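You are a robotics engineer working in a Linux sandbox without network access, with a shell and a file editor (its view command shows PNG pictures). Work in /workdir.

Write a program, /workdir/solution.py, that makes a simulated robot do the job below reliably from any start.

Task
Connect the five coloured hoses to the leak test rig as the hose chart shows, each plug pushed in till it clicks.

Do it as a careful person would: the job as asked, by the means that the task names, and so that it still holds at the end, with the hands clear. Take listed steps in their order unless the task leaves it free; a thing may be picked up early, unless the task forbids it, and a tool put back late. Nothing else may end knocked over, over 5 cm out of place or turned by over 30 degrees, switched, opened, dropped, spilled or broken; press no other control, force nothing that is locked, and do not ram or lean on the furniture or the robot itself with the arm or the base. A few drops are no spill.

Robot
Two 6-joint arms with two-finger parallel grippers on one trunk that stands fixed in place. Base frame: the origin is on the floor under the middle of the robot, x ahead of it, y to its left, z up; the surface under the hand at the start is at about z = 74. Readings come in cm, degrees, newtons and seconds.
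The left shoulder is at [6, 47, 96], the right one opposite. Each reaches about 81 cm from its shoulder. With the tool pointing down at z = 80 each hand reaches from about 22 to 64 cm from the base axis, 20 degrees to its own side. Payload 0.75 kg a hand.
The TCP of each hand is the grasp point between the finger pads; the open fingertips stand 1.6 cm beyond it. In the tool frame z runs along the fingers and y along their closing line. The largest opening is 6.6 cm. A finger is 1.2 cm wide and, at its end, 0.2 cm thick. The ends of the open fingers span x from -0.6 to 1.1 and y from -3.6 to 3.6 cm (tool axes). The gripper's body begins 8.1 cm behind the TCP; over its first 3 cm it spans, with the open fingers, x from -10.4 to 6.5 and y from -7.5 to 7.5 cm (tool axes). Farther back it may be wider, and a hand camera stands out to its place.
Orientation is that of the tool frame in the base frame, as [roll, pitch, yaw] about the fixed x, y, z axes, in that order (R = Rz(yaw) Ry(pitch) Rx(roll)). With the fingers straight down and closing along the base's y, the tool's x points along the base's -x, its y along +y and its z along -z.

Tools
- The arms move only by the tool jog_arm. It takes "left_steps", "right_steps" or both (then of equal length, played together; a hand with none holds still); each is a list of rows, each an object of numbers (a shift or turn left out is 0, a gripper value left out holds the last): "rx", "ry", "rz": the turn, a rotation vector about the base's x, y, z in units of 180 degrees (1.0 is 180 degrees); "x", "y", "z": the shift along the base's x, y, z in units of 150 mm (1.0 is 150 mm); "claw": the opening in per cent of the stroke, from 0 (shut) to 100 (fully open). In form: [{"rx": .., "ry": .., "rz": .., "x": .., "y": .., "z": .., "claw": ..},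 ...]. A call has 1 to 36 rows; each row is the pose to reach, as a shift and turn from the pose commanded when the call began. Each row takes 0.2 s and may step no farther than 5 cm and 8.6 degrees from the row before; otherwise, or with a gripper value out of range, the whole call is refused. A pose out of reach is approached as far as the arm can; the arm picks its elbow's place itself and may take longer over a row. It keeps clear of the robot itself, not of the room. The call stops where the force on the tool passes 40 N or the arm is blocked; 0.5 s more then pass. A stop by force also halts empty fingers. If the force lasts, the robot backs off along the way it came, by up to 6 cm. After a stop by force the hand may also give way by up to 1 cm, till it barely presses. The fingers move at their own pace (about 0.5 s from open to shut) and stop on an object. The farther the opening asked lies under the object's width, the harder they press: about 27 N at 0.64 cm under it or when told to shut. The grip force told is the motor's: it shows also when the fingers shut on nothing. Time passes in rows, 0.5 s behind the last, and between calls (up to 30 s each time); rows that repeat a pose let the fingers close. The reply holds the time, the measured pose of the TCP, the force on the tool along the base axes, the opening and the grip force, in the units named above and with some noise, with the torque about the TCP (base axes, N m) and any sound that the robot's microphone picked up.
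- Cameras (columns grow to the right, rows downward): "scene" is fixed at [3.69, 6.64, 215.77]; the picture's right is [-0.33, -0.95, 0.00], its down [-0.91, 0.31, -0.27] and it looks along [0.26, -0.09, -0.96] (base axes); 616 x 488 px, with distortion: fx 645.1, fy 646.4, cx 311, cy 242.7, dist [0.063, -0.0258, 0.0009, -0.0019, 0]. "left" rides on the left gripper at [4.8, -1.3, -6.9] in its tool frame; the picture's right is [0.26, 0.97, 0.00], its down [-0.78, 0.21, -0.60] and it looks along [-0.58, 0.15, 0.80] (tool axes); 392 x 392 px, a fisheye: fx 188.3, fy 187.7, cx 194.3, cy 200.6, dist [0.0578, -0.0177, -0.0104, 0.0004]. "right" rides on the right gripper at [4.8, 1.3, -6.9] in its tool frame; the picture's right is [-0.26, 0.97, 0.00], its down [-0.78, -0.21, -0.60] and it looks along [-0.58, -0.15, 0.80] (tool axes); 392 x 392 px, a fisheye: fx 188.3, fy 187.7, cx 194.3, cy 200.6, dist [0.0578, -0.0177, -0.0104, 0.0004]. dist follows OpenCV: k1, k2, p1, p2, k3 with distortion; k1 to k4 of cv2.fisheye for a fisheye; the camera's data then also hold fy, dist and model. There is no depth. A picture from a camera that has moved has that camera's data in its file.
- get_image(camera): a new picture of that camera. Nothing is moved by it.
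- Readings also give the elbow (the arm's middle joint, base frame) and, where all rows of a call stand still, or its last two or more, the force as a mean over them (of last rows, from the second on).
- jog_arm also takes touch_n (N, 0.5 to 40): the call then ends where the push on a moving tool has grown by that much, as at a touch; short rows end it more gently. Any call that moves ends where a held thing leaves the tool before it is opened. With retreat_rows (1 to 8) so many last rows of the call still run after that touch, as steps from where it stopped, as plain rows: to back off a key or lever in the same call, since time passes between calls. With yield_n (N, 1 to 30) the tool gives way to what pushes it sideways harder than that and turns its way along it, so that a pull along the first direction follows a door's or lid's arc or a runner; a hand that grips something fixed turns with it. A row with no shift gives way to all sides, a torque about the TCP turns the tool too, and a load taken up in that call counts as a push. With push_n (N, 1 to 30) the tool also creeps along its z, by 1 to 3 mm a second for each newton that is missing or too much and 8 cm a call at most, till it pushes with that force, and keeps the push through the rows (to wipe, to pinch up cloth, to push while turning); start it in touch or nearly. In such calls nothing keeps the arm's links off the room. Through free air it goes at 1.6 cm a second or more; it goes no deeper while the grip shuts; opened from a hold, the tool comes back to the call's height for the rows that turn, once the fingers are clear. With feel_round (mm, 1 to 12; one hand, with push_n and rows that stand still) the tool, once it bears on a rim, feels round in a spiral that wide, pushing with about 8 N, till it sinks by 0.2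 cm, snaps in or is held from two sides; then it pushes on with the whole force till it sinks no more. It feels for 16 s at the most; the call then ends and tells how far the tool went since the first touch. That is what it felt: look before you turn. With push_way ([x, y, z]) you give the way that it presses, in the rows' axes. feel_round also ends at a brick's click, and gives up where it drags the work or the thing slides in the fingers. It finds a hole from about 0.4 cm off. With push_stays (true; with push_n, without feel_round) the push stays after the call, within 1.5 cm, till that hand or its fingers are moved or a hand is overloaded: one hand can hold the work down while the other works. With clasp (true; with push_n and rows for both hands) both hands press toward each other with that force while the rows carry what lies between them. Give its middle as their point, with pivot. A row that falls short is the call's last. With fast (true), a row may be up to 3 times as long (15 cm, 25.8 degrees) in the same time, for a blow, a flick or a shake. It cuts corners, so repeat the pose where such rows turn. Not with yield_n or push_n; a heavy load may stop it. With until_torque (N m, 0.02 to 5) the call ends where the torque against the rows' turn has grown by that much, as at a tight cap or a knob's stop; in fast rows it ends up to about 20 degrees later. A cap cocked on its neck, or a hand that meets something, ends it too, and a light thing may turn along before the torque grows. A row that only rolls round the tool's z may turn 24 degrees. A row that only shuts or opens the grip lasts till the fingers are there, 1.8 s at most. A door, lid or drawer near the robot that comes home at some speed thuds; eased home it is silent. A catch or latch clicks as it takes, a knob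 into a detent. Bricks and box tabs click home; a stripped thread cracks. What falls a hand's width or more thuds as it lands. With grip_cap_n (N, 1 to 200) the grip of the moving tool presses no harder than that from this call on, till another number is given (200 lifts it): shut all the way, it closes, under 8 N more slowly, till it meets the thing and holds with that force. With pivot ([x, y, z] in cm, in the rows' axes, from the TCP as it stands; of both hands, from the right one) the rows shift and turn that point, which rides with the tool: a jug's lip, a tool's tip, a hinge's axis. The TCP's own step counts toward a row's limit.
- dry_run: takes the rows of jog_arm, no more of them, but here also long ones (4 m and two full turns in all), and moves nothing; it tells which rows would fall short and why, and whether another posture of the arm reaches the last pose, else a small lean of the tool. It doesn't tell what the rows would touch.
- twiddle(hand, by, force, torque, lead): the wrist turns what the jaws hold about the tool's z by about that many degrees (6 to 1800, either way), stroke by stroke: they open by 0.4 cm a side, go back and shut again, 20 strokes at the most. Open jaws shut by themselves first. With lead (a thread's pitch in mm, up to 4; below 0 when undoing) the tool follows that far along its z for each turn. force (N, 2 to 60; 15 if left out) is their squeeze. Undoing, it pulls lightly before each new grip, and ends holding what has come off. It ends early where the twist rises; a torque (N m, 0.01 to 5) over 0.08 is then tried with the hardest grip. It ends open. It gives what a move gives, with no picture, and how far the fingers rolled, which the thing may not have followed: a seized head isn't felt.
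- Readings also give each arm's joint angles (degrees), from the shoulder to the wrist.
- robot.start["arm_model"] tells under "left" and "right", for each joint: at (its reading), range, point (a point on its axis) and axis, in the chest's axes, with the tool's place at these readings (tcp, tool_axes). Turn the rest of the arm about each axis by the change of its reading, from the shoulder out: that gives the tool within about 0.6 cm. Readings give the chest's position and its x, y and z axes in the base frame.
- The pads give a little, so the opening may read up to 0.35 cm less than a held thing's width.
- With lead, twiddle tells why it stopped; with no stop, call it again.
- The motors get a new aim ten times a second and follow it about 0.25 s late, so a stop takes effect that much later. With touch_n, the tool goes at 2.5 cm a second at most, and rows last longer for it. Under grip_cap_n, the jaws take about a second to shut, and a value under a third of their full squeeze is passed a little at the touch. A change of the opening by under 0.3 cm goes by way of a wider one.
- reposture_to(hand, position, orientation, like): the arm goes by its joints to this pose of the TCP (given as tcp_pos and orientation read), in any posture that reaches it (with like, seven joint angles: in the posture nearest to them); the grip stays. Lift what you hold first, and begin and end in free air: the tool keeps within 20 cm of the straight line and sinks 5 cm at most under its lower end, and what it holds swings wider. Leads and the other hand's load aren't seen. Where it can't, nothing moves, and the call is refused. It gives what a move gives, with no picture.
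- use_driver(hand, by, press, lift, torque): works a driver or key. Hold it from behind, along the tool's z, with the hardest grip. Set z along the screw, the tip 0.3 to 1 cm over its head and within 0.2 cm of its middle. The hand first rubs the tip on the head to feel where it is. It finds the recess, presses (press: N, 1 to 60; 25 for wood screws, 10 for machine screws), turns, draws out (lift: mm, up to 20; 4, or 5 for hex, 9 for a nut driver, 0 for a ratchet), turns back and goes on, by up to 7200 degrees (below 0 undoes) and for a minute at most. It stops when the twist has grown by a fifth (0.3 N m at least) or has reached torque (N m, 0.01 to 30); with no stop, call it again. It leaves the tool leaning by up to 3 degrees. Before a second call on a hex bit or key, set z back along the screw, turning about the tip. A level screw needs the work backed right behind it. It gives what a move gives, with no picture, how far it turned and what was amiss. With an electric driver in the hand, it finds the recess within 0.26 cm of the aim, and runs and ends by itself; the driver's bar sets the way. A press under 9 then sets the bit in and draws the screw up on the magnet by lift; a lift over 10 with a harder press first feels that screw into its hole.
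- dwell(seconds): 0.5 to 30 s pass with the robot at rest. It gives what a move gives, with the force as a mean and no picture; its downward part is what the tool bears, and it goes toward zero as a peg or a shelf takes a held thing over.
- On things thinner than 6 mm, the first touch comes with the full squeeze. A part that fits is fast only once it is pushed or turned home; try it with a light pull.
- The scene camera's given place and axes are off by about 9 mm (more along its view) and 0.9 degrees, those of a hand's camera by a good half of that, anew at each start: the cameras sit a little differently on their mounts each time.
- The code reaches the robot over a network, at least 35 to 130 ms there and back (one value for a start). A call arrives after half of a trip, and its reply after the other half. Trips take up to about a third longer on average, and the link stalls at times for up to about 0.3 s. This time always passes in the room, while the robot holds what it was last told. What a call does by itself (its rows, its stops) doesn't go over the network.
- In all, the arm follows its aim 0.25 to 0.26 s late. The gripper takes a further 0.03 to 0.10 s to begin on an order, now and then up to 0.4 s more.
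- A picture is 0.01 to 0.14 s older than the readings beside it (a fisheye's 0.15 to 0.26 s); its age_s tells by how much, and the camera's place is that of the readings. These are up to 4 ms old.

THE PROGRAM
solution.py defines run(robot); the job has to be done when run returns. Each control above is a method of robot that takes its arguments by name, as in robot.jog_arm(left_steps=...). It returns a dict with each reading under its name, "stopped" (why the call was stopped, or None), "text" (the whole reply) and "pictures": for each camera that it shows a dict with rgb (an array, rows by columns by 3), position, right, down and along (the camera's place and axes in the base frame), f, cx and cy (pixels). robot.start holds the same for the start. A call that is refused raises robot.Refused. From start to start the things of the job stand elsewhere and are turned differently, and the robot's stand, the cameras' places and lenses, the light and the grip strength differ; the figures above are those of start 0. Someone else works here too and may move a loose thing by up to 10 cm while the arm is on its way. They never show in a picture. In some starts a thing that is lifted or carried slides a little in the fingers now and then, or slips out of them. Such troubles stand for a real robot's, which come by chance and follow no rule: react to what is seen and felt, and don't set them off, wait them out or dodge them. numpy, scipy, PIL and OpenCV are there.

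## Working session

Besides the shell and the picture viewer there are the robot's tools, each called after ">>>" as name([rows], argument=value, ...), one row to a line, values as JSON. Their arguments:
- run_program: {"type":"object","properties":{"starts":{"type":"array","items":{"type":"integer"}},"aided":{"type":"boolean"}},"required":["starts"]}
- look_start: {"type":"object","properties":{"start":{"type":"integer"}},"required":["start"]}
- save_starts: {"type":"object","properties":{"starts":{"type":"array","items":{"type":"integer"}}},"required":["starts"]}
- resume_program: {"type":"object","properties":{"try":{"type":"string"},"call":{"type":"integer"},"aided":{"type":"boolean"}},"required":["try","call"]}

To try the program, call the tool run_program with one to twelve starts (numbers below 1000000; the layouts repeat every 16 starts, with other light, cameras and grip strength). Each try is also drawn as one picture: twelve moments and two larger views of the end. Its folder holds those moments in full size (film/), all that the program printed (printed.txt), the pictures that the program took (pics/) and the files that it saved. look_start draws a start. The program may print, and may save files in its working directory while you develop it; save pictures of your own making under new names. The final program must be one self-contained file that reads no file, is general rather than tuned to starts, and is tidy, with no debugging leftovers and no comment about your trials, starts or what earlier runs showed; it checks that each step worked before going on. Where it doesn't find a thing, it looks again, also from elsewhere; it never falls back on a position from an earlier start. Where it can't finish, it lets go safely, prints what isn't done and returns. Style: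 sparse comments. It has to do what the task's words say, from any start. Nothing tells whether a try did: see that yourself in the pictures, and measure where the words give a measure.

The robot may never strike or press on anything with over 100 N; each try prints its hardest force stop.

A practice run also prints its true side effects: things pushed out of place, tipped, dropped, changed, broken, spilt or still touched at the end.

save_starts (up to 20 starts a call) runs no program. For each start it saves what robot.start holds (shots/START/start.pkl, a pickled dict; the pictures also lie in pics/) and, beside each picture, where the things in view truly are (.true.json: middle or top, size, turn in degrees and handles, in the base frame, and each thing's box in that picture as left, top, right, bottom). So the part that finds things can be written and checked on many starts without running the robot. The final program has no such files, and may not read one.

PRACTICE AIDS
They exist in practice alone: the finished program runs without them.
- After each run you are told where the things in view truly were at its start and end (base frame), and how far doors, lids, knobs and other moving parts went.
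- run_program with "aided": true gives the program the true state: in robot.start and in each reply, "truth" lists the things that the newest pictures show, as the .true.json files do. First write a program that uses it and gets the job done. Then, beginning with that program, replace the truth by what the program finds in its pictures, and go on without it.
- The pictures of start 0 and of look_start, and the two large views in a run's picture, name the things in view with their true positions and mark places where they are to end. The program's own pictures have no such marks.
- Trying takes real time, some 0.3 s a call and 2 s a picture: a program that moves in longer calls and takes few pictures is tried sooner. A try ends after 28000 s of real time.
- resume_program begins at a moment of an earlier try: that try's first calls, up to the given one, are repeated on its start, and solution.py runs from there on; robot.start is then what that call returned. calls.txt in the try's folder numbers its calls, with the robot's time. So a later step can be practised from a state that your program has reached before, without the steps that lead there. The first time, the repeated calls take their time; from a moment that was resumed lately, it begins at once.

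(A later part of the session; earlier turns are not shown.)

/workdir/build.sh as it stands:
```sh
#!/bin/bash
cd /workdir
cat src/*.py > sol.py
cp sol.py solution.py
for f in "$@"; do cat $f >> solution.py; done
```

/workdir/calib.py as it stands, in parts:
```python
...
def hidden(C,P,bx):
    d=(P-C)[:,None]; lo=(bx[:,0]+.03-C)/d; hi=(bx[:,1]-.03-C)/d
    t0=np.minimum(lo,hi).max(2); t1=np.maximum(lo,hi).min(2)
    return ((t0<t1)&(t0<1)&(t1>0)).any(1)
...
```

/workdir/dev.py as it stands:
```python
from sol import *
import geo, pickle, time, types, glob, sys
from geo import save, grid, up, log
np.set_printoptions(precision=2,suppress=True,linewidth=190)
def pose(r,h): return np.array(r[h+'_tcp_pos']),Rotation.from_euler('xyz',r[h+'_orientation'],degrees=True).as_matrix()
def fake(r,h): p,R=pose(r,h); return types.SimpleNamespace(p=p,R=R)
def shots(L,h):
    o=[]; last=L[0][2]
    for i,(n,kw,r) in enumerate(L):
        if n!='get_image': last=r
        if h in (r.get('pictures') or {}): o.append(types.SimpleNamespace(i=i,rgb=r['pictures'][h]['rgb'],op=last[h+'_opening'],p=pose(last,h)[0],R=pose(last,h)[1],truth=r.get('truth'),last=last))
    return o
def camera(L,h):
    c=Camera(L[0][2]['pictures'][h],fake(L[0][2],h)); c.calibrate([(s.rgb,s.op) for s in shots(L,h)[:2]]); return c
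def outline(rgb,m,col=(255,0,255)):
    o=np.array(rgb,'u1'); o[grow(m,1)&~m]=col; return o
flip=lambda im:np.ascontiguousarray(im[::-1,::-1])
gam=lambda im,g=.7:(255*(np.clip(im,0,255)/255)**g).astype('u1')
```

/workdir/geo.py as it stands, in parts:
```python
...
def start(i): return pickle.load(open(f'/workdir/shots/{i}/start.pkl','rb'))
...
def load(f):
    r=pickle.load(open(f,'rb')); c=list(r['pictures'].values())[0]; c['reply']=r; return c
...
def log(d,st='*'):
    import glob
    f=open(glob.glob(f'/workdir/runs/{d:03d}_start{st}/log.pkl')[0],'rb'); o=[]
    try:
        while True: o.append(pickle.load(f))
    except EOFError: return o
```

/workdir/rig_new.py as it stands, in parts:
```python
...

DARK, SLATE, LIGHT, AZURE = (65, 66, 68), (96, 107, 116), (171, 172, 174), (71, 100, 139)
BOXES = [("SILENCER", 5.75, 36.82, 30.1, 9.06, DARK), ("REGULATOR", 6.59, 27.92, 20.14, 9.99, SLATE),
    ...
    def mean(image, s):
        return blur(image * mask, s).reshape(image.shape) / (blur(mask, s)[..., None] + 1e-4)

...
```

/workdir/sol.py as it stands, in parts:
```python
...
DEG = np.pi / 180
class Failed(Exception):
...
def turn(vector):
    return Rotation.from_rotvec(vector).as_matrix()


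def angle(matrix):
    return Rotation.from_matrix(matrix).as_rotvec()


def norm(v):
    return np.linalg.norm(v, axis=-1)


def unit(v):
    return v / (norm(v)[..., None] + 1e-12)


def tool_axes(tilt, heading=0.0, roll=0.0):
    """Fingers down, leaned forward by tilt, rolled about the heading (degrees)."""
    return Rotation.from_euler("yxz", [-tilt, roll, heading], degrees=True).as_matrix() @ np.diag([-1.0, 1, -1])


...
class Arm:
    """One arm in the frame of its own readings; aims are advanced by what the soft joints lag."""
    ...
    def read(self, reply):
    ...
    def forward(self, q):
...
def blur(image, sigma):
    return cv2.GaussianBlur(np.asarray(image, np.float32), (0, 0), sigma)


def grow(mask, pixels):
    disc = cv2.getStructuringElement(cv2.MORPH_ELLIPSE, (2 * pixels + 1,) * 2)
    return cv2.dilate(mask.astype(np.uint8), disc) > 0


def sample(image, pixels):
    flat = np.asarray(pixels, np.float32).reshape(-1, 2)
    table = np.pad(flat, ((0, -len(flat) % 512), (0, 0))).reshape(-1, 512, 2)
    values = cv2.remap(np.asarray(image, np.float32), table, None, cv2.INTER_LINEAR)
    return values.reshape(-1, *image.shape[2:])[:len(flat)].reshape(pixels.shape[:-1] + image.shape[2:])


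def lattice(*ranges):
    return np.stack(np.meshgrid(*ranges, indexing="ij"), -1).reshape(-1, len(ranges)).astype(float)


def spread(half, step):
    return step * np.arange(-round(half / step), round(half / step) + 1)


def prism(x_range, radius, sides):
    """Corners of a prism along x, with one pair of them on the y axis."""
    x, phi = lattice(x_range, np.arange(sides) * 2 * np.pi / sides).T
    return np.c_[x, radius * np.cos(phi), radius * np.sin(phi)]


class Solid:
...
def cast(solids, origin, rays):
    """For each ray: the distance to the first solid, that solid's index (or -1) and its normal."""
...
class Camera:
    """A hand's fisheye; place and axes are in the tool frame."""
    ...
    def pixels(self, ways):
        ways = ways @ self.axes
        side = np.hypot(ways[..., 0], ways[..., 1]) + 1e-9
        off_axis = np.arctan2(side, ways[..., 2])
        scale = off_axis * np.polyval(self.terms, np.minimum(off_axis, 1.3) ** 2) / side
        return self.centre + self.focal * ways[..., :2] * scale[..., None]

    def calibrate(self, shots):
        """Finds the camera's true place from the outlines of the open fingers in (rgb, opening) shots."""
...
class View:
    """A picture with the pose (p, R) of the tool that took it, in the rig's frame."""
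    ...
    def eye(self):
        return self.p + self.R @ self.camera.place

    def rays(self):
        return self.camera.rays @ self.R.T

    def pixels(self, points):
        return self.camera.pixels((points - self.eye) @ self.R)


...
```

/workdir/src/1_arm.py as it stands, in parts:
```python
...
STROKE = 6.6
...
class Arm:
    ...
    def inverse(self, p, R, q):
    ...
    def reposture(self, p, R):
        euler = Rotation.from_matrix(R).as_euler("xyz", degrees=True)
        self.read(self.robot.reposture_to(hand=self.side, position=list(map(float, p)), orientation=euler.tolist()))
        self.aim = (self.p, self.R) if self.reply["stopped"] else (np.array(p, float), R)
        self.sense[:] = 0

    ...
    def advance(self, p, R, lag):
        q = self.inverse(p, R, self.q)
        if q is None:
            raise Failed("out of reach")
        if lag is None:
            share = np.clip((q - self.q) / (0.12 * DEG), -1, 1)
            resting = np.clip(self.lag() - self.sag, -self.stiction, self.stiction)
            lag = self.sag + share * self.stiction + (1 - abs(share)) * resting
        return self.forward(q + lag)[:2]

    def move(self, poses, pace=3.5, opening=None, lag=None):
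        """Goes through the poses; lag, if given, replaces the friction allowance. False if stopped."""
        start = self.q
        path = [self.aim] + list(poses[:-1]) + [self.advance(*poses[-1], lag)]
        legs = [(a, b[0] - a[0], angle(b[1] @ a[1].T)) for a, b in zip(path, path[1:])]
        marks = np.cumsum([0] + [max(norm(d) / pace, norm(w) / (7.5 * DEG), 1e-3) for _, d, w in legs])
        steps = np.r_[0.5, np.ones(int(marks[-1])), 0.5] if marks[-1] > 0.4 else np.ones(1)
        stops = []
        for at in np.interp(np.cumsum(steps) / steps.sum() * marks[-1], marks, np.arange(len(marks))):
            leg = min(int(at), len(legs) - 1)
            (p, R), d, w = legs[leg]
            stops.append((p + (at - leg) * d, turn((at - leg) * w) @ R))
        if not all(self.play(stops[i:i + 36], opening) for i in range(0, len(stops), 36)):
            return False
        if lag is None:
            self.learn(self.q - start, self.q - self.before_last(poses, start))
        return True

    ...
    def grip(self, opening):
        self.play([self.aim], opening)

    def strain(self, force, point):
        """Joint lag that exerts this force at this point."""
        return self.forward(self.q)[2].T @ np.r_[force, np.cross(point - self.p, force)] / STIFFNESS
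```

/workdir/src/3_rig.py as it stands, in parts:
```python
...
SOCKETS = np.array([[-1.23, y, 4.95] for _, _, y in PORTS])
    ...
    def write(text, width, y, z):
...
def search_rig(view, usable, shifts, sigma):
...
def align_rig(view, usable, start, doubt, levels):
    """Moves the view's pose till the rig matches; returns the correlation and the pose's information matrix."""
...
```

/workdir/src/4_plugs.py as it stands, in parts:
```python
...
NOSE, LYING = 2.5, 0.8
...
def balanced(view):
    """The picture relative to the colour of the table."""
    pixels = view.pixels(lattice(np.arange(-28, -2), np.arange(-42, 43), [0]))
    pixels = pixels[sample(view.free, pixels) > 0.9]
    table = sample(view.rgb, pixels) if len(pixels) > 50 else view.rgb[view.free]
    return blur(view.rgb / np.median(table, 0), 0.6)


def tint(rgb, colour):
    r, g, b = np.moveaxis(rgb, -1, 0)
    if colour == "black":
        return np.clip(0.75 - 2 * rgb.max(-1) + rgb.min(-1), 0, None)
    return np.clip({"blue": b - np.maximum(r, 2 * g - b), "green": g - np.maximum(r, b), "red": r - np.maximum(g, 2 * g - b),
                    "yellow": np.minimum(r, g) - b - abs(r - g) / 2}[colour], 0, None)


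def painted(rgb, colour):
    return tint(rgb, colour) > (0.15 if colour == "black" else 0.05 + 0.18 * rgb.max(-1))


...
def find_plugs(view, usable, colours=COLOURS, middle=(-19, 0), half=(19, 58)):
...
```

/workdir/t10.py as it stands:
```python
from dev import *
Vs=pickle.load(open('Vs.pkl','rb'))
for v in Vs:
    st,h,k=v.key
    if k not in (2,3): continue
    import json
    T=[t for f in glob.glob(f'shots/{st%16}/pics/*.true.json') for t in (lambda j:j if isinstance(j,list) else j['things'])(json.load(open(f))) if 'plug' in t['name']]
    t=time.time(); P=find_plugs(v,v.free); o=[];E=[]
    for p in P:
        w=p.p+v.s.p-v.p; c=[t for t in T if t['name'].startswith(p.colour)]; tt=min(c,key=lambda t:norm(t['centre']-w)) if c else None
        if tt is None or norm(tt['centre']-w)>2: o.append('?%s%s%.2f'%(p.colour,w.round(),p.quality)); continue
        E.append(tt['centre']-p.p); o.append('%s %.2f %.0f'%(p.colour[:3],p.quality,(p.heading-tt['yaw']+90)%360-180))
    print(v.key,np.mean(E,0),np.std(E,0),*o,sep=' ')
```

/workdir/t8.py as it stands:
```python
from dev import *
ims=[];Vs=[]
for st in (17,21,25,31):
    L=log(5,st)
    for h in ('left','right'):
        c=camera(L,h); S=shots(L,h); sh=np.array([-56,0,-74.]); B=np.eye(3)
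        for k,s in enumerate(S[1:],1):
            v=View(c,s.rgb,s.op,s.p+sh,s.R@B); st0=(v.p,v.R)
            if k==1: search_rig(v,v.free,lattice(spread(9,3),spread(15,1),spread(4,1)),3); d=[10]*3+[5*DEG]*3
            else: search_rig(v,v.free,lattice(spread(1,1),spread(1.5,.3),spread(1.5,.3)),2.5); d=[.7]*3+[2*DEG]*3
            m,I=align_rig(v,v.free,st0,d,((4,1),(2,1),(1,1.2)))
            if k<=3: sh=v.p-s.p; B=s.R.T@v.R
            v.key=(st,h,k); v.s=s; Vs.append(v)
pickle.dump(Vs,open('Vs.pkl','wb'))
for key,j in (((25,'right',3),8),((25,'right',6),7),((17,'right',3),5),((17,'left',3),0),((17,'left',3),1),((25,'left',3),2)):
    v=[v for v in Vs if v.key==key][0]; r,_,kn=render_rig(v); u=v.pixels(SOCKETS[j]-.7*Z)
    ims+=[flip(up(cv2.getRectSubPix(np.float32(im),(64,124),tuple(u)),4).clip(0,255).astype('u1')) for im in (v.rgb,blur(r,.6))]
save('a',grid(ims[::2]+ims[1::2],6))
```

```bash
cd /workdir && diff <(sed -n '12,$p' rig_new.py) <(sed -n '12,$p' src/3_rig.py) | grep '^<'; cp rig_new.py src/3_rig.py; ./build.sh; python t8.py; python t10.py | cut -c1-60
cat > t11.py <<'E'
from dev import *
Vs=pickle.load(open('Vs.pkl','rb')); O={17:(57,-10,74),21:(57,0,74),25:(52,5,74),31:(57,-5,74)}
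for st in O:
    L=log(5,st)
    for h in('left','right'):
        a=Arm(types.SimpleNamespace(start=L[0][2]),h); A=[];E=[]
        for v in Vs:
            if v.key[:2]!=(st,h) or v.key[2] in(4,5): continue
            a.read(v.s.last); J=a.forward(a.q)[2]; A.append(np.c_[J,np.r_[np.zeros((3,3)),a.R],np.r_[a.R,np.zeros((3,3))]]); E.append(np.r_[v.p+O[st]-a.p,angle(v.R@a.R.T)])
        w=np.array([1/.2]*3+[1/(.6*DEG)]*3); A=np.array(A);E=np.array(E); M=(A*w[:,None]).reshape(-1,12); pr=np.diag(1/np.square([2*DEG]*6+[1.5*DEG]*3+[.5]*3))
        x=np.linalg.solve(M.T@M+pr,M.T@(E*w).ravel()); r=E-A@x; u=[1,1,1]+[DEG]*3
        print(st,h[0],(x[:9]/DEG).round(1),x[9:],'sd',np.std(E/u,0),'res',np.sqrt(np.mean((r/u)**2,0)))
E
python t11.py
```

```text
<             glyph = cv2.putText(np.zeros((120, 120), np.uint8), letter, (20, 95), cv2.FONT_HERSHEY_SIMPLEX, 3, 255, 15)
<                 bearing = em * (0.015 if letter in "ATVXY" else 0.035)
<                 patch += ink[..., None] * ((35 if patch.mean() > 125 else 285) - patch)
<     area(-5.04, -15.0, 13.17, 9.71)[:] = 213, 190, 149
< RIG = ([Solid(lattice((0, 8.44), box[2:4], (0.5, box[4])), box[5]) for box in BOXES]
<        + [Solid(lattice((-0.4, 9), (-39.2, 39.2), (0, 0.88)), (125, 120, 119)),
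<           Solid(lattice((-0.63, -0.47), (-39.2, 39.2), (0.65, 0.87)), (194,) * 3),
<           Solid(lattice((-3, 9), (-41, 41), (-1, 0)), (170,) * 3)]
<        + [Solid(socket + part[:, [0, 2, 1]], (grey,) * 3) for socket in SOCKETS for part, grey in (
<            (prism((0, 1), 0.97, 16), 171), (prism((-0.01, 0.1), 0.37, 12), 71),
<            (prism((0.46, 1.3), 1.2, 6), 119))])
<     shade = 1 - 0.45 * abs(normal[..., 1]) + 0.02 * normal[..., 2]
(17, 'left', 2) [56.98 -9.92 74.11] [0.09 0.05 0.03] bla 0.8
(17, 'left', 3) [ 56.9  -10.09  74.17] [0.09 0.12 0.09] bla 
(17, 'right', 2) [57.   -9.9  74.13] [0.04 0.19 0.03] bla 0.
(17, 'right', 3) [ 56.89 -10.01  74.31] [0.05 0.02 0.01] red
(21, 'left', 2) [56.94  0.04 74.11] [0.09 0.06 0.03] bla 0.7
(21, 'left', 3) [56.92 -0.09 74.24] [0.07 0.07 0.06] bla 0.6
(21, 'right', 2) [56.96  0.08 74.09] [0.13 0.17 0.03] bla 0.
(21, 'right', 3) [56.87 -0.08 74.25] [0.14 0.12 0.04] gre 0.
(25, 'left', 2) [51.93  5.06 74.12] [0.04 0.04 0.04] bla 0.7
(25, 'left', 3) [51.88  4.96 74.22] [0.06 0.15 0.04] bla 0.5
(25, 'right', 2) [52.05  5.01 74.08] [0.08 0.05 0.03] gre 0.
(25, 'right', 3) [51.97  4.98 74.12] [0.03 0.05 0.07] red 0.
(31, 'left', 2) [56.95 -4.89 74.12] [0.08 0.04 0.03] bla 0.9
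(31, 'left', 3) [56.98 -4.88 74.22] [0.11 0.12 0.11] bla 0.5
(31, 'right', 2) [56.91 -4.9  74.14] [0.1  0.11 0.04] bla 0.
(31, 'right', 3) [56.97 -5.03 74.26] [0.01 0.03 0.03] yel 0.
17 l [ 0.9  0.3  0.  -2.6 -1.6  1.  -0.5 -1.2 -0.6] [ 0.68 -0.01 -0.29] sd [0.29 0.34 0.14 1.01 0.71 1.07] res [0.25 0.12 0.07 0.33 0.33 0.31]
17 r [-0.1  0.2 -0.3 -1.3  1.7 -0.5  1.1 -0.4 -0.3] [0.17 0.   0.37] sd [0.27 0.07 0.16 0.43 0.73 0.7 ] res [0.1  0.08 0.11 0.24 0.19 0.15]
21 l [ 1.   0.4 -0.6 -1.3 -0.9  0.8 -0.6 -0.4 -0.5] [ 0.61  0.43 -0.03] sd [0.17 0.24 0.15 0.65 0.82 0.51] res [0.19 0.08 0.1  0.12 0.59 0.23]
21 r [-0.5 -0.  -0.2  1.2 -0.2  0.4  0.6 -0.3  0.2] [ 0.47 -0.16  0.08] sd [0.13 0.08 0.18 0.22 0.81 0.46] res [0.12 0.1  0.11 0.16 0.57 0.3 ]
25 l [-0.4  0.1 -0.6  1.5  0.5 -0.8 -1.1 -0.8  0.5] [0.42 0.39 0.34] sd [0.26 0.15 0.19 0.25 0.85 0.71] res [0.14 0.08 0.08 0.15 0.68 0.19]
25 r [ 0.4  0.4 -0.5 -1.3  0.4  0.2 -0.1 -0.6  0.1] [ 0.23 -0.13  0.18] sd [0.07 0.15 0.15 0.36 0.62 0.34] res [0.04 0.09 0.08 0.11 0.52 0.19]
31 l [-1.  -0.   0.1  0.6 -1.1  2.1 -0.6 -0.5 -1.2] [ 0.61 -0.26 -0.19] sd [0.32 0.38 0.39 1.24 1.26 0.87] res [0.24 0.33 0.33 0.53 0.92 0.68]
31 r [ 0.8  0.3 -0.  -1.  -1.1 -1.5 -0.  -0.6 -0.9] [ 0.38 -0.11 -0.12] sd [0.16 0.15 0.25 0.46 0.77 0.53] res [0.15 0.08 0.22 0.06 0.77 0.31]
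```

```bash
cd /workdir && grep -v "dq" runs/008_start0/printed.txt | cut -c1-150 | head -24; python - <<'E'
from dev import *
s=geo.start(0); import json
j=json.load(open(glob.glob('shots/0/pics/*scene*.true.json')[0])); j=j if isinstance(j,list) else j['things']
for t in j:
    if 'chart' in t['name'] or 'red' in t['name']: print(t)
for i in range(16):
    for f in glob.glob(f'shots/{i}/pics/*.true.json'):
        j=json.load(open(f)); j=j if isinstance(j,list) else j['things']; c=[t for t in j if 'chart' in t['name']]
        if c: print(i,c[0]['centre'],c[0]['yaw'],c[0].get('tilt'),end='; '); break
E
```

```text
[-0.18 -0.08 -0.23] [ 0.16  0.29 -0.35]
[ 0.31 -0.25  0.13] [-0.56 -0.24  0.25]
[-0.05  0.21  0.1 ] [ 0.12 -0.28 -0.  ]
[-0.11  0.09 -0.08] [0.35 0.3  0.2 ] [50.7 19.1 78.9] 1.0 90 [0.22 0.8  0.35 0.3  0.23 0.4 ] [ 0.08 -1.18 -0.88 -0.02  0.05 -0.17]
[-0.12 -0.11 -0.01] [ 0.17  0.3  -0.  ] [51.9 19.  78.9] 0.0 90 [0.22 0.8  0.35 0.3  0.23 0.4 ] [-0.1  -1.23 -0.66 -0.54 -0.42  0.26]
[ 0.06  0.07 -0.08] [-0.09 -0.3  -0.05] [53.1 19.  78.9] 0.0 91 [0.22 0.8  0.35 0.3  0.14 0.4 ] [-0.02 -1.27 -0.93  0.17  0.29 -0.38]
0 [ 0.31 -0.11 -0.01] [-0.09  0.2  -0.25] dF [ 2.5 -1.4 -1.4] [53.6 19.  79. ] 0.0 90 1.71 None 
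5 [ 0.75 -0.09 -0.02] [ 0.35 -0.   -0.6 ] dF [ 4.8 -0.3  1.9] [54. 19. 79.] 0.0 90 1.71 None 
10 [ 1.   -0.06 -0.05] [ 0.69 -0.11 -1.1 ] dF [13.3 -2.   1.4] [54.3 19.  79. ] -1.0 90 1.71 None 
14 [ 1.33 -0.05 -0.06] [ 0.68 -0.61 -1.5 ] dF [10.8  0.6  3.1] [54.6 19.  79. ] -2.0 91 1.69 snap 
relax [ 1.37 -0.05 -0.05] [ 0.6 -0.4 -2.1] [54.7 19.  79. ] -2.0 91
pull 4 [ 1.24 -0.06  0.01] [ 9.6 -1.9 -7. ] [54.6 19.  79. ] -1.0 90
pull 8 [ 1.07 -0.1   0.03] [16.9 -6.4 -7.4] [54.4 19.  79. ] 0.0 90
pull 12 [-0.59 -1.02 -0.19] [ 5.2 -2.9 -2.2] [52.7 18.1 78.8] 0.0 88
[-0.23 -0.09 -0.09] [ 0.26  0.3  -0.25] [50.6 18.9 78.8] -1.0 90 [0.35 0.76 0.57 0.4  0.14 0.46] [ 0.   -1.17 -0.39 -0.59 -0.18  0.39]
[-0.08 -0.02  0.04] [-0.   0.2 -0. ] [52. 19. 79.] 0.0 90 [0.35 0.76 0.57 0.4  0.14 0.46] [-0.03 -1.07 -0.4  -1.04 -0.35  0.77]
[ 0.08  0.22 -0.01] [ 0.17 -0.3   0.1 ] [53.1 19.3 79. ] 0.0 90 [0.35 0.76 0.57 0.4  0.14 0.46] [ 0.11 -1.   -0.69 -1.04 -0.16  0.08]
0 [ 0.14 -0.05 -0.06] [0.26 0.2  0.15] dF [ 6.9 -3.8 -1.4] [53.5 18.9 78.9] 0.0 90 1.69 None 
5 [ 0.82  0.04 -0.03] [ 0.43 -0.1  -0.45] dF [ 8.2 -2.6 -1.8] [54.1 19.  79. ] -1.0 91 1.69 None 
10 [ 1.31  0.04 -0.02] [ 0.51 -0.5  -0.6 ] dF [11.5 -2.3  1.9] [54.6 19.  79. ] -1.0 91 1.69 snap 
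relax [ 1.33  0.04 -0.02] [-2.6  2.1 -0.7] [54.7 19.  79. ] -1.0 91
pull 4 [ 1.32  0.05 -0.02] [12.7 -5.4 -4.6] [54.7 19.  79. ] -1.0 91
pull 8 [ 1.22  0.04 -0.05] [15.2 -4.6 -5.8] [54.6 19.  79. ] -1.0 91
pull 12 [ 0.57 -0.01 -0.04] [ 9.7 -0.4  0.9] [53.9 19.  79. ] 0.0 90
{'name': 'red hose', 'centre': [38.3, -37.7, 74.3], 'corners': [[48.6, -40.0, 74.8], [48.4, -34.6, 74.8], [29.8, -35.9, 74.2], [30.7, -40.1, 74.2]], 'top_z': 74.8, 'box': [443, 167, 473, 249]}
{'name': 'red hose plug', 'centre': [50.7, -34.5, 74.8], 'size': [1.8, 1.6, 5.0], 'yaw': -88.0, 'tilt': 90, 'foot_top_z': [74.0, 75.6], 'box': [412, 156, 424, 174]}
{'name': 'red hose plug', 'centre': [50.9, -39.9, 74.8], 'size': [1.8, 1.6, 5.0], 'yaw': -88.0, 'tilt': 90, 'foot_top_z': [74.0, 75.6], 'box': [434, 148, 445, 169]}
9 [74.1, 7.0, 87.5] -88.0 0; 
```

```bash
cd /workdir
python - <<'E'
s=open('src/3_rig.py').read()
s=s.replace('else 285','else 255').replace('(71, 100, 139)','(60, 95, 140)').replace('213, 190, 149','195, 190, 150')
s+='''def find_hole(view, usable, socket):
    """Where the socket's dark hole is seen, or None if it is hidden."""
    places, ring = socket + lattice([0], spread(0.4, 0.02), spread(0.4, 0.02)), prism([0], 1, 24)
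    image = np.dstack([blur(view.rgb.mean(2), 0.8), usable])
    inner, outer = (sample(image, view.pixels(places[:, None] + radius * ring)) for radius in (0.24, 0.5))
    seen = np.minimum(inner, outer)[..., 1] > 0.9
    steps = (outer - inner)[..., 0] / (np.median(outer[..., 0]) + 5)
    best = ((np.sign(steps) * abs(steps) ** 0.7 * seen).sum(1) / (seen.sum(1) + 4)).argmax()
    if seen[best].sum() >= 14 and np.percentile(steps[best, seen[best]], 20) > 0.08:
        return places[best]
    return None


'''
open('src/3_rig.py','w').write(s)
s=open('src/1_arm.py').read()
s=s.replace('def move(self, poses, pace=3.5, opening=None, lag=None):','def move(self, poses, pace=3.5, opening=None, lag=None, free=True):').replace('        if lag is None:\n            self.learn','        if lag is None and free:\n            self.learn')
open('src/1_arm.py','w').write(s.rstrip()+'\n\n\n')
E
cat > src/5_hand.py <<'E'
# ---------------------------------------------------------------- hand

BENCH = np.array([55.0, 0, 74])
HOLD = 1.15 * Z
TRAVEL = 10
HAND_POINTS = np.r_[lattice([-10.4, 6.5], [-4, 0, 4], [-8.1]), lattice([-4, 4], [-7.5, 7.5], [-8.1]),
                    lattice([-3], [-6, 0, 6], [-4.5])]
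TOPPERS = (13.5, 14.5, 14, 14, 12, 17)


def holding(point, tilt, heading=0.0, roll=0.0):
    """The tool pose that has the held plug's middle at this point."""
    R = tool_axes(tilt, heading, roll)
    return point - R @ HOLD, R


def between(a, b, count):
    way = angle(b[1] @ a[1].T)
    return [(a[0] + k * (b[0] - a[0]), turn(k * way) @ a[1]) for k in np.linspace(0, 1, count + 1)[1:]]


def clearance(p, R):
    x, y, z = (p + HAND_POINTS @ R.T).T
    gaps = [np.maximum.reduce([front - x, y - box[2], box[3] - y, z - top])
            for box, topper in zip(BOXES, TOPPERS) for front, top in ((0, box[4]), (2, topper))]
    return min(np.min(gaps), z.min())


def plug_shadow(view, plugs):
    """Pixels that plugs at these (place, axes) may cover."""
    solids = [Solid(p + prism((-2.6, 1.3), 1.1, 8) @ R.T) for p, R in plugs]
    return cast(solids, view.eye, view.rays())[1] >= 0


class Hand:
    """An arm with its camera, moved in the rig's frame; each look at the rig corrects its readings."""

    def __init__(self, robot, side):
        self.robot, self.side, self.sign = robot, side, 1 if side == "left" else -1
        self.arm = Arm(robot, side)
        self.camera = Camera(robot.start["pictures"][side], self.arm)
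        self.origin, self.facing = BENCH, np.eye(3)
        self.error, self.usual, self.sureness = np.zeros(6), np.zeros(6), np.zeros((6, 6))

    def pose(self, error=None):
        error = self.error if error is None else error
        return (self.arm.p - self.origin) @ self.facing + error[:3], turn(error[3:]) @ self.facing.T @ self.arm.R

    def reading(self, p, R):
        return self.origin + self.facing @ (p - self.error[:3]), self.facing @ turn(-self.error[3:]) @ R

    def station(self, x, y, z, tilt):
        """A pose x from the rig's front, y from the robot's middle to this hand's side, z over the table."""
        return np.array([x, ((BENCH - self.origin) @ self.facing)[1] + self.sign * y, z]), tool_axes(tilt)

    def move(self, *poses, **how):
        if not self.arm.move([self.reading(*pose) for pose in poses], **how):
            raise Failed(f"the {self.side} arm was stopped")

    def snap(self):
        self.arm.read(self.robot.dwell(seconds=0.5))
        return self.robot.get_image(camera=self.side)["pictures"][self.side]["rgb"]

    def locate(self, rgb):
        """Searches the whole bench for the rig."""
        view = View(self.camera, rgb, self.arm.opening, *self.pose())
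        start = view.p, view.R
        search_rig(view, view.free, lattice(spread(12, 3), spread(18, 1), spread(4, 1)), 3)
        match, _ = align_rig(view, view.free, start, [10] * 3 + [5 * DEG] * 3, ((4, 1), (4, 1), (2, 1), (1, 1.2)))
        return view if match > 0.6 else None

    def look(self, plugs=(), held=None):
        """A view placed by the rig in it; plugs are (place, axes) that hide parts of it, held one in the tool frame."""
        view = View(self.camera, self.snap(), self.arm.opening, *self.pose(self.usual))
        start, doubt = (view.p, view.R), np.array([0.5] * 3 + [1.2 * DEG] * 3)
        plugs = list(plugs) + ([(view.p + view.R @ held[0], view.R @ held[1])] if held else [])
        rgb = balanced(view)
        hoses = painted(rgb, "red") | painted(rgb, "green") | (tint(rgb, "yellow") > 0.3)
        usable = view.free & ~grow(hoses, 2) & ~plug_shadow(view, plugs)
        search_rig(view, usable, lattice(spread(1, 1), spread(1.5, 0.25), spread(1.5, 0.25)), 2.5)
        view.match, information = align_rig(view, usable, start, doubt, ((2, 1.2), (1, 1.2), (1, 1.2)))
        p, R = self.pose(np.zeros(6))
        error = np.r_[view.p - p, angle(view.R @ R.T)]
        view.placed = view.match > 0.5 and norm((error - self.usual) / doubt) < 7
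        if view.placed:
            weight = np.linalg.inv(np.linalg.inv(information + 1e-3 * np.eye(6)) + np.diag((doubt / 2) ** 2))
            self.sureness = 0.75 * self.sureness + weight
            self.usual = self.usual + np.linalg.solve(self.sureness + np.diag(doubt ** -2), weight @ (error - self.usual))
            self.error = error
        view.p, view.R = self.pose()
        return view

    def effort(self, poses, q=None):
        """How awkward these poses are in turn, for the joints and beside the rig, and the last posture."""
        q, worst = self.arm.zero if q is None else q, 0
        for pose in poses:
            q, gap = self.arm.inverse(*self.reading(*pose), q), clearance(*pose)
            if q is None or gap < 0.5 or q[2] < 25 * DEG or q[4] < 6 * DEG or (
                    np.minimum(q - self.arm.limits[:, 0], self.arm.limits[:, 1] - q).min() < 10 * DEG):
                return np.inf, None
            worst = max(worst, max(55 - q[2] / DEG, 0) ** 2 / 100 + max(22 - q[4] / DEG, 0) ** 2 / 30
                        + 2 * max(2 - gap, 0) ** 2)
        return worst, q

    def plan(self, plug, goal, rolls=(0, 10, 20, 30)):
        """The cheapest (cost, tilt, roll) for taking the plug to the goal."""
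        best = np.inf, None, None
        for tilt in (30, 25, 35, 20, 40, 15):
            if abs(tilt - 29) / 5 > best[0]:
                break
            grasp, over = (holding(plug.p + up * Z, tilt, plug.heading) for up in (0, TRAVEL - plug.p[2]))
            taking, q = self.effort(between((over[0] - 8 * X + 4 * Z, tool_axes(15)), over, 2) + [grasp, over])
            for roll in rolls if q is not None else ():
                cost = taking + abs(tilt - 29) / 5 + roll / 15 + (roll / 20) ** 3
                if cost < best[0]:
                    ahead = holding(np.r_[goal[0] - 4, goal[1], TRAVEL], tilt, 0, -self.sign * roll)
                    cost += self.effort(between(over, ahead, 4) + [holding(goal, tilt, 0, -self.sign * roll)], q)[0]
                    best = min(best, (cost, tilt, -self.sign * roll), key=lambda option: option[0])
        return best


E
cat > src/6_job.py <<'E'
# ---------------------------------------------------------------- job

SEATED = SOCKETS - 1.1 * X
PUSHES = ((0.4, 0), (0.8, 5), (1, 10), (1.1, 14), (1.2, 18), (1.3, 22))


class Job:
    def __init__(self, robot):
        self.robot = robot
        self.hands = [Hand(robot, side) for side in ("left", "right")]
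        self.chart, self.done = None, set()

    def seated(self):
        return [(SEATED[port], np.eye(3)) for port in self.done]

    def find_rig(self):
        views = []
        for hand in self.hands:
            shots = [(self.robot.start["pictures"][hand.side]["rgb"], hand.arm.opening)]
            for x, y, z, tilt in ((32, 20, 104, 55), (30, 16, 110, 45), (38, 24, 100, 55)):
                hand.arm.reposture([x, hand.sign * y, z], tool_axes(tilt))
                shots.append((hand.snap(), hand.arm.opening))
                hand.camera.calibrate(shots)
                view = hand.locate(shots[-1][0])
                if view:
                    views.append(view)
                    break
            else:
                raise Failed("the rig was not found")
        read, seen = np.array([hand.arm.p for hand in self.hands]), np.array([view.p for view in views])
        yaw = np.arcsin(np.cross(unit(seen[0] - seen[1]), unit(read[0] - read[1]))[2])
        facing = turn(yaw * Z * (abs(yaw) > 3 * DEG))
        for hand, view in zip(self.hands, views):
            hand.origin, hand.facing = np.r_[(read - seen @ facing.T).mean(0)[:2], BENCH[2]], facing
            p, R = hand.pose()
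            hand.error = hand.usual = np.r_[view.p - p, angle(view.R @ R.T)]

    def read_chart(self):
        for hand in self.hands:
            hand.move(hand.station(-8, 14, 30, 65))
            hand.look()
            hand.move(hand.station(-17, 20, 21, 10))
        self.chart = "black blue black blue yellow yellow red green red green".split()

    def overview(self):
        found = []
        for hand in self.hands:
            hand.move(hand.station(-17, 20, 21, 10), pace=4.5, opening=STROKE)
            view = hand.look(self.seated())
            found += [(norm(plug.p - view.eye), plug)
                      for plug in find_plugs(view, view.free & ~plug_shadow(view, self.seated()))]
        plugs = []
        for _, plug in sorted(found, key=lambda entry: entry[0]):
            if all(other.colour != plug.colour or norm(other.p - plug.p) > 1.7 for other in plugs):
                plugs.append(plug)
        return plugs

    def choose(self, plugs):
        options = []
        for plug in plugs:
            ports = [port for port, colour in enumerate(self.chart) if colour == plug.colour and port not in self.done]
            mates = [other for other in plugs if other.colour == plug.colour and other is not plug]
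            if not ports:
                continue
            port = ports[-1] if mates and mates[0].p[1] > plug.p[1] else ports[0]
            extra = sum(max(norm(mate.p - SEATED[port]) - 22, 0) for mate in mates) + len(ports)
            extra += sum(abs(other.p[1] - SEATED[port, 1]) < 4 for other in plugs if other.colour != plug.colour) * 2
            for hand in self.hands:
                cost, tilt, roll = hand.plan(plug, SEATED[port])
                if cost < np.inf:
                    options.append((0.2 * cost + extra, hand, plug, port, tilt, roll))
        return min(options, key=lambda option: option[0])[1:] if options else None

    def pick(self, hand, plug, tilt):
        hand.move(holding(np.r_[plug.p[:2], TRAVEL], tilt, plug.heading), holding(plug.p + 5.5 * Z, tilt, plug.heading),
                  opening=3.6)
        for height in (2, 0.7):
            view = hand.look(self.seated())
            near = find_plugs(view, view.free & ~plug_shadow(view, self.seated()), [plug.colour], plug.p[:2], (5, 5))
            near = [other for other in near if norm(other.p - plug.p) < 2.5]
            if not near:
                raise Failed(f"the {plug.colour} plug is no longer there")
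            plug = min(near, key=lambda other: norm(other.p - plug.p))
            hand.move(holding(np.r_[plug.p[:2], LYING + height], tilt, plug.heading), pace=1.5, opening=3.2)
        hand.move(holding(np.r_[plug.p[:2], LYING - 0.05], tilt, plug.heading), free=False)
        hand.arm.grip(0)
        if not 1.3 < hand.arm.opening < 1.95:
            raise Failed(f"the {plug.colour} plug was not gripped")
        hand.move(holding(np.r_[plug.p[:2], 3], tilt, plug.heading), pace=1.5)
        return plug

    def insert(self, hand, plug, port, tilt, roll):
        held = HOLD, tool_axes(tilt).T
        up = turn(roll * DEG * X) @ Z
        contact, drop = SOCKETS[port] - NOSE * X, up * max(tilt - 24, 0) * 0.055
        hand.move(holding(np.r_[plug.p[:2], TRAVEL], tilt, plug.heading),
                  holding(np.r_[contact[0] - 3, contact[1], TRAVEL], tilt, 0, roll),
                  holding(contact - 3 * X, tilt, 0, roll), pace=2.5)
        for attempt in range(2):
            hand.look(self.seated(), held)
            hand.move(holding(contact - 1.4 * X - drop, tilt, 0, roll), pace=1.5)
            view = hand.look(self.seated(), held)
            if hand.arm.opening < 1.2:
                raise Failed(f"the {plug.colour} plug slipped out")
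            hole = find_hole(view, view.free, SOCKETS[port])
            if hole is not None:
                contact = hole - NOSE * X
            for gap in (0.7, 0.3):
                hand.move(holding(contact - gap * X, tilt, 0, roll))
            if self.push(hand, holding(contact, tilt, 0, roll)):
                self.done.add(port)
                hand.arm.grip(3.2)
                p, R = hand.pose()
                hand.move((p - 3 * R[:, 2], R), pace=1.5)
                hand.look(self.seated())
                return
            hand.move(holding(contact - 3 * X, tilt, 0, roll), pace=1.5)
        raise Failed(f"the {plug.colour} plug did not click")

    def push(self, hand, contact):
        arm, (p, R) = hand.arm, contact
        lag, way = arm.lag(), hand.facing @ X
        for depth, force in PUSHES:
            moved = arm.move([hand.reading(p + depth * X, R)], lag=lag + arm.strain(force * way, arm.p + arm.R @ HOLD))
            clicked = "snap" in str(arm.reply.get("heard"))
            if clicked or not moved or (force >= 10 and hand.pose()[0][0] - p[0] < 0.45):
                break
        arm.move([(arm.p, arm.R)], lag=arm.sag)
        return clicked

    def work(self):
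        self.find_rig()
        self.read_chart()
        for _ in range(12):
            option = self.choose(self.overview())
            if not option:
                break
            hand, plug, port, tilt, roll = option
            self.hands.sort(key=lambda other: other is not hand)
            self.hands[1].move(self.hands[1].station(-17, 36, 21, 5), pace=4.5)
            try:
                self.insert(hand, self.pick(hand, plug, tilt), port, tilt, roll)
            except Failed as trouble:
                print(trouble)
                hand.arm.grip(3.2)
            p, R = hand.pose()
            hand.move((np.r_[p[0] - 2, p[1], TRAVEL + 3], R))


def run(robot):
    Job(robot).work()
E
cat > trace.py <<'E'


def _trace():
    import functools
    np.set_printoptions(precision=2,suppress=True,linewidth=200)
    f=open('trace.txt','w'); st={'n':0,'d':0}
    globals()['_say']=lambda *a:print('%4d'%_Rec.n,' '*st['d'],*a,file=f,flush=True)
    def sh(a):
        if isinstance(a,Plug): return '%s%s h%.0f p%.0f r%.0f q%.2f'%(a.colour,a.p,a.heading,a.pitch,a.roll,a.quality)
        if isinstance(a,Hand): return a.side
        if isinstance(a,View): return 'V%.2f'%getattr(a,'match',-1)
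        if isinstance(a,(list,tuple)): return '('+', '.join(filter(None,map(sh,a)))+')'
        if isinstance(a,np.ndarray): return str(a) if a.size<7 else ''
        if isinstance(a,(float,np.floating)): return '%.2f'%a
        return str(a) if isinstance(a,(int,str,bool,type(None),np.integer,np.bool_,set)) else ''
    def wrap(o,n,pre=True):
        g=o[n] if isinstance(o,dict) else getattr(o,n)
        def w(*a,**k):
            if pre: _say('>',n,sh(a))
            st['d']+=1
            try: r=g(*a,**k)
            except Exception as e: st['d']-=1; _say('!',n,repr(e)); raise
            st['d']-=1
            if n=='look':
                import pickle; h=a[0]; _say('look',h.side,'%.2f'%r.match,r.placed,'p',r.p,'e',h.error[:3],h.error[3:]/DEG,'op',h.arm.opening)
                pickle.dump((_Rec.n,h.side,r.p,r.R,r.match,h.origin,h.camera.place,a[1:]),open('views.pkl','ab'))
            elif r is not None or not pre: _say('<',n,sh(r))
            return r
        o.__setitem__(n,w) if isinstance(o,dict) else setattr(o,n,w)
    for n in ('pick','insert','push','put_down','release','recover','inspect','shift','clear_hose','pull_out'):
        if hasattr(Job,n): wrap(Job,n)
    for n in ('overview','choose','read_chart'): wrap(Job,n,False)
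    wrap(Hand,'look',False)
    for n in ('find_hole','fit_held','chart_colours','seat_gap'):
        if n in globals(): wrap(globals(),n,False)
class _Rec:
    n=0
    def __init__(s,r):
        s._r=r; s.Refused=r.Refused; s.start=r.start; s._f=open('log.pkl','wb'); s._w('start',{},r.start)
    def _w(s,*a):
        import pickle; pickle.dump(a,s._f); s._f.flush()
    def __getattr__(s,n):
        f=getattr(s._r,n)
        def g(**kw):
            r=f(**kw); _Rec.n+=1; s._w(n,kw,dict(r))
            if r.get('stopped') or r.get('heard'): _say('*',r.get('stopped'),r.get('heard'))
            return r
        return g
_run=run
def run(robot):
    import time; t=time.time(); _trace()
    try: _run(_Rec(robot))
    finally: print('real',round(time.time()-t),'cpu',round(time.process_time()))
E
./build.sh trace.py; python -c "import solution"; df -h /workdir | tail -1
```

```text
/dev/vda        252G  1.8G   80G   3% /
```

>>> run_program(starts=[0,1,5,9], aided=true)

```text
start 0: the program ran to its end; ended at 443 s after 369 calls; force stops 6, the hardest at 40 N; side effects: none; picture: runs/009_start0/film.png
truly, at the start (base frame, cm): black hose middle [28.4, 10.9, 74.4]; black hose plug middle [40.6, 7.2, 74.8], turned -120.0 degrees; black hose plug middle [37.8, 2.0, 74.8], turned -122.0 degrees; blue hose middle [34.2, 23.3, 74.3]; blue hose plug middle [44.6, 30.7, 74.8], turned -67.0 degrees; blue hose plug middle [46.8, 25.8, 74.8], turned -67.0 degrees; yellow hose middle [35.8, -15.9, 74.3]; yellow hose plug middle [48.7, -15.8, 74.8], turned -102.0 degrees; yellow hose plug middle [47.5, -21.1, 74.8], turned -102.0 degrees; red hose middle [38.3, -37.7, 74.3]; red hose plug middle [50.7, -34.5, 74.8], turned -88.0 degrees; red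 hose plug middle [50.9, -39.9, 74.8], turned -88.0 degrees; green hose middle [35.1, 3.6, 74.3]; green hose plug middle [47.9, 3.6, 74.8], turned -103.0 degrees; green hose plug middle [46.7, -1.6, 74.8], turned -104.0 degrees
truly, at the end (base frame, cm): black hose middle [40.5, 8.5, 75.1]; black hose plug middle [49.4, 9.0, 74.8], turned -116.0 degrees; black hose plug middle [54.4, 9.5, 79.0], turned -90.0 degrees; blue hose middle [44.5, 10.9, 77.1]; blue hose plug middle [54.7, 19.0, 79.0], turned -90.0 degrees; blue hose plug middle [54.7, 4.0, 79.0], turned -90.0 degrees; yellow hose middle [41.7, -9.4, 76.3]; yellow hose plug middle [52.1, -6.7, 75.1], turned -63.0 degrees; yellow hose plug middle [54.6, -9.5, 79.0], turned -91.0 degrees; red hose middle [44.6, -21.9, 76.9]; red hose plug middle [54.4, -15.0, 78.9], turned -91.0 degrees; red hose plug middle [54.5, -29.5, 79.0], turned -91.0 degrees; green hose middle [41.7, 5.3, 76.1]; green hose plug middle [54.1, 7.6, 74.8], turned -84.0 degrees; green hose plug middle [52.1, 0.6, 74.8], turned 44.0 degrees; hose chart middle [79.1, -0.4, 87.5], turned -88.0 degrees
the black plug is no longer there
the left arm was stopped
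the right arm was stopped
the right arm was stopped
the yellow plug was not gripped
the right arm was stopped
the black plug is no longer there
the right arm was stopped
the left arm was stopped
real 888 cpu 69

start 1: the program ran to its end; ended at 453 s after 351 calls; force stops 1, the hardest at 40 N; side effects: none; picture: runs/009_start1/film.png
truly, at the start (base frame, cm): black hose middle [34.4, -0.3, 74.4]; black hose plug middle [44.2, 8.1, 74.8], turned -60.0 degrees; black hose plug middle [46.6, 3.4, 74.8], turned -65.0 degrees; blue hose middle [35.4, 26.6, 74.3]; blue hose plug middle [47.7, 22.8, 74.8], turned -119.0 degrees; blue hose plug middle [45.0, 18.1, 74.8], turned -119.0 degrees; yellow hose middle [33.5, -24.7, 74.3]; yellow hose plug middle [45.8, -21.1, 74.8], turned -86.0 degrees; yellow hose plug middle [46.2, -26.5, 74.8], turned -86.0 degrees; red hose middle [29.8, -37.8, 74.3]; red hose plug middle [42.6, -38.2, 74.8], turned -104.0 degrees; red hose plug middle [41.3, -43.4, 74.8], turned -104.0 degrees; green hose middle [39.4, 0.8, 74.4]; green hose plug middle [51.5, -3.5, 74.8], turned -122.0 degrees; green hose plug middle [48.6, -8.1, 74.8], turned -119.0 degrees
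truly, at the end (base frame, cm): black hose middle [43.1, 14.0, 76.5]; black hose plug middle [54.7, 23.5, 79.0], turned -90.0 degrees; black hose plug middle [54.6, 4.5, 79.0], turned -91.0 degrees; blue hose middle [43.1, 13.6, 75.2]; blue hose plug middle [54.7, 14.0, 78.9], turned -90.0 degrees; blue hose plug middle [54.4, 18.5, 74.8], turned -55.0 degrees; yellow hose middle [44.7, -6.5, 76.4]; yellow hose plug middle [54.5, -6.5, 79.0], turned -89.0 degrees; yellow hose plug middle [54.7, -14.5, 79.0], turned -90.0 degrees; red hose middle [44.4, -26.2, 77.2]; red hose plug middle [54.7, -20.0, 79.0], turned -92.0 degrees; green hose middle [41.8, 3.0, 74.5]; green hose plug middle [51.9, -4.3, 74.8], turned -137.0 degrees; green hose plug middle [48.4, -8.1, 74.8], turned -133.0 degrees; hose chart middle [79.3, -7.1, 87.5], turned -93.0 degrees
the black plug is no longer there
the right arm was stopped
the red plug was not gripped
the right arm was stopped
the red plug slipped out
the green plug is no longer there
real 821 cpu 68

start 5: the program ran to its end; ended at 303 s after 250 calls; force stops 2, the hardest at 40 N; side effects: none; picture: runs/009_start5/film.png
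truly, at the start (base frame, cm): black hose middle [37.3, 22.6, 74.3]; black hose plug middle [49.8, 20.0, 74.8], turned -114.0 degrees; black hose plug middle [47.6, 15.1, 74.8], turned -114.0 degrees; blue hose middle [27.6, 25.7, 74.4]; blue hose plug middle [39.8, 28.8, 74.8], turned -91.0 degrees; blue hose plug middle [40.5, 22.9, 74.8], turned -88.0 degrees; yellow hose middle [28.4, -15.1, 74.3]; yellow hose plug middle [40.0, -9.8, 74.8], turned -78.0 degrees; yellow hose plug middle [41.2, -15.1, 74.8], turned -78.0 degrees; red hose middle [34.4, -30.7, 74.3]; red hose plug middle [46.6, -27.1, 74.8], turned -86.0 degrees; red hose plug middle [47.0, -32.5, 74.8], turned -86.0 degrees; green hose middle [34.6, 7.8, 74.3]; green hose plug middle [47.4, 8.2, 74.8], turned -100.0 degrees; green hose plug middle [46.4, 2.9, 74.8], turned -100.0 degrees
truly, at the end (base frame, cm): black hose middle [43.3, 23.8, 76.6]; black hose plug middle [54.7, 33.5, 79.0], turned -90.0 degrees; black hose plug middle [54.7, 14.5, 79.0], turned -90.0 degrees; blue hose middle [27.7, 25.3, 74.3]; blue hose plug middle [39.8, 28.8, 74.8], turned -91.0 degrees; blue hose plug middle [40.5, 22.2, 74.8], turned -95.0 degrees; yellow hose middle [38.3, -3.3, 74.3]; yellow hose plug middle [50.6, -4.4, 74.8], turned -111.0 degrees; yellow hose plug middle [50.4, -6.9, 74.8], turned -95.0 degrees; red hose middle [34.4, -30.7, 74.3]; red hose plug middle [46.6, -27.1, 74.8], turned -86.0 degrees; red hose plug middle [47.0, -32.5, 74.8], turned -86.0 degrees; green hose middle [34.6, 7.8, 74.3]; green hose plug middle [47.4, 8.2, 74.8], turned -100.0 degrees; green hose plug middle [46.4, 2.9, 74.8], turned -100.0 degrees
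the yellow plug did not click
the left arm was stopped
the blue plug is no longer there
the blue plug is no longer there
the blue plug is no longer there
the blue plug is no longer there
the blue plug is no longer there
the blue plug is no longer there
the blue plug is no longer there
the blue plug is no longer there
the blue plug is no longer there
real 540 cpu 55

start 9: the program ran to its end; ended at 334 s after 269 calls; force stops 9, the hardest at 47 N; side effects: none; picture: runs/009_start9/film.png
truly, at the start (base frame, cm): black hose middle [29.4, 16.9, 74.4]; black hose plug middle [41.1, 22.0, 74.8], turned -80.0 degrees; black hose plug middle [42.1, 16.7, 74.8], turned -79.0 degrees; blue hose middle [31.0, 35.3, 74.3]; blue hose plug middle [43.7, 36.6, 74.8], turned -97.0 degrees; blue hose plug middle [43.1, 31.2, 74.8], turned -97.0 degrees; yellow hose middle [30.8, -2.7, 74.3]; yellow hose plug middle [43.3, -5.8, 74.8], turned -116.0 degrees; yellow hose plug middle [40.9, -10.7, 74.8], turned -116.0 degrees; red hose middle [30.4, -15.0, 74.3]; red hose plug middle [43.1, -16.2, 74.8], turned -107.0 degrees; red hose plug middle [41.5, -21.3, 74.8], turned -107.0 degrees; green hose middle [28.8, 9.3, 74.3]; green hose plug middle [40.9, 5.8, 74.8], turned -114.0 degrees; green hose plug middle [38.8, 1.0, 74.8], turned -119.0 degrees; hose chart middle [74.1, 7.0, 87.5], turned -88.0 degrees
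truly, at the end (base frame, cm): black hose middle [35.6, 18.6, 75.5]; black hose plug middle [44.6, 24.1, 74.8], turned -87.0 degrees; black hose plug middle [49.6, 19.5, 79.0], turned -90.0 degrees; blue hose middle [36.5, 27.8, 75.4]; blue hose plug middle [49.5, 29.0, 78.9], turned -89.0 degrees; blue hose plug middle [46.8, 31.0, 74.8], turned -56.0 degrees; yellow hose middle [30.8, -2.7, 74.3]; yellow hose plug middle [43.3, -5.8, 74.8], turned -116.0 degrees; yellow hose plug middle [40.9, -10.7, 74.8], turned -116.0 degrees; red hose middle [37.8, -12.4, 76.6]; red hose plug middle [49.6, -5.0, 79.0], turned -89.0 degrees; red hose plug middle [49.7, -19.5, 79.0], turned -90.0 degrees; green hose middle [28.8, 9.1, 74.3]; green hose plug middle [40.9, 5.8, 74.8], turned -114.0 degrees; green hose plug middle [38.8, 1.0, 74.8], turned -119.0 degrees; hose chart middle [74.1, 7.0, 87.5], turned -88.0 degrees
the left arm was stopped
the right arm was stopped
the blue plug is no longer there
the left arm was stopped
the left arm was stopped
the left arm was stopped
the left arm was stopped
the left arm was stopped
the left arm was stopped
the left arm was stopped
real 607 cpu 57
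```

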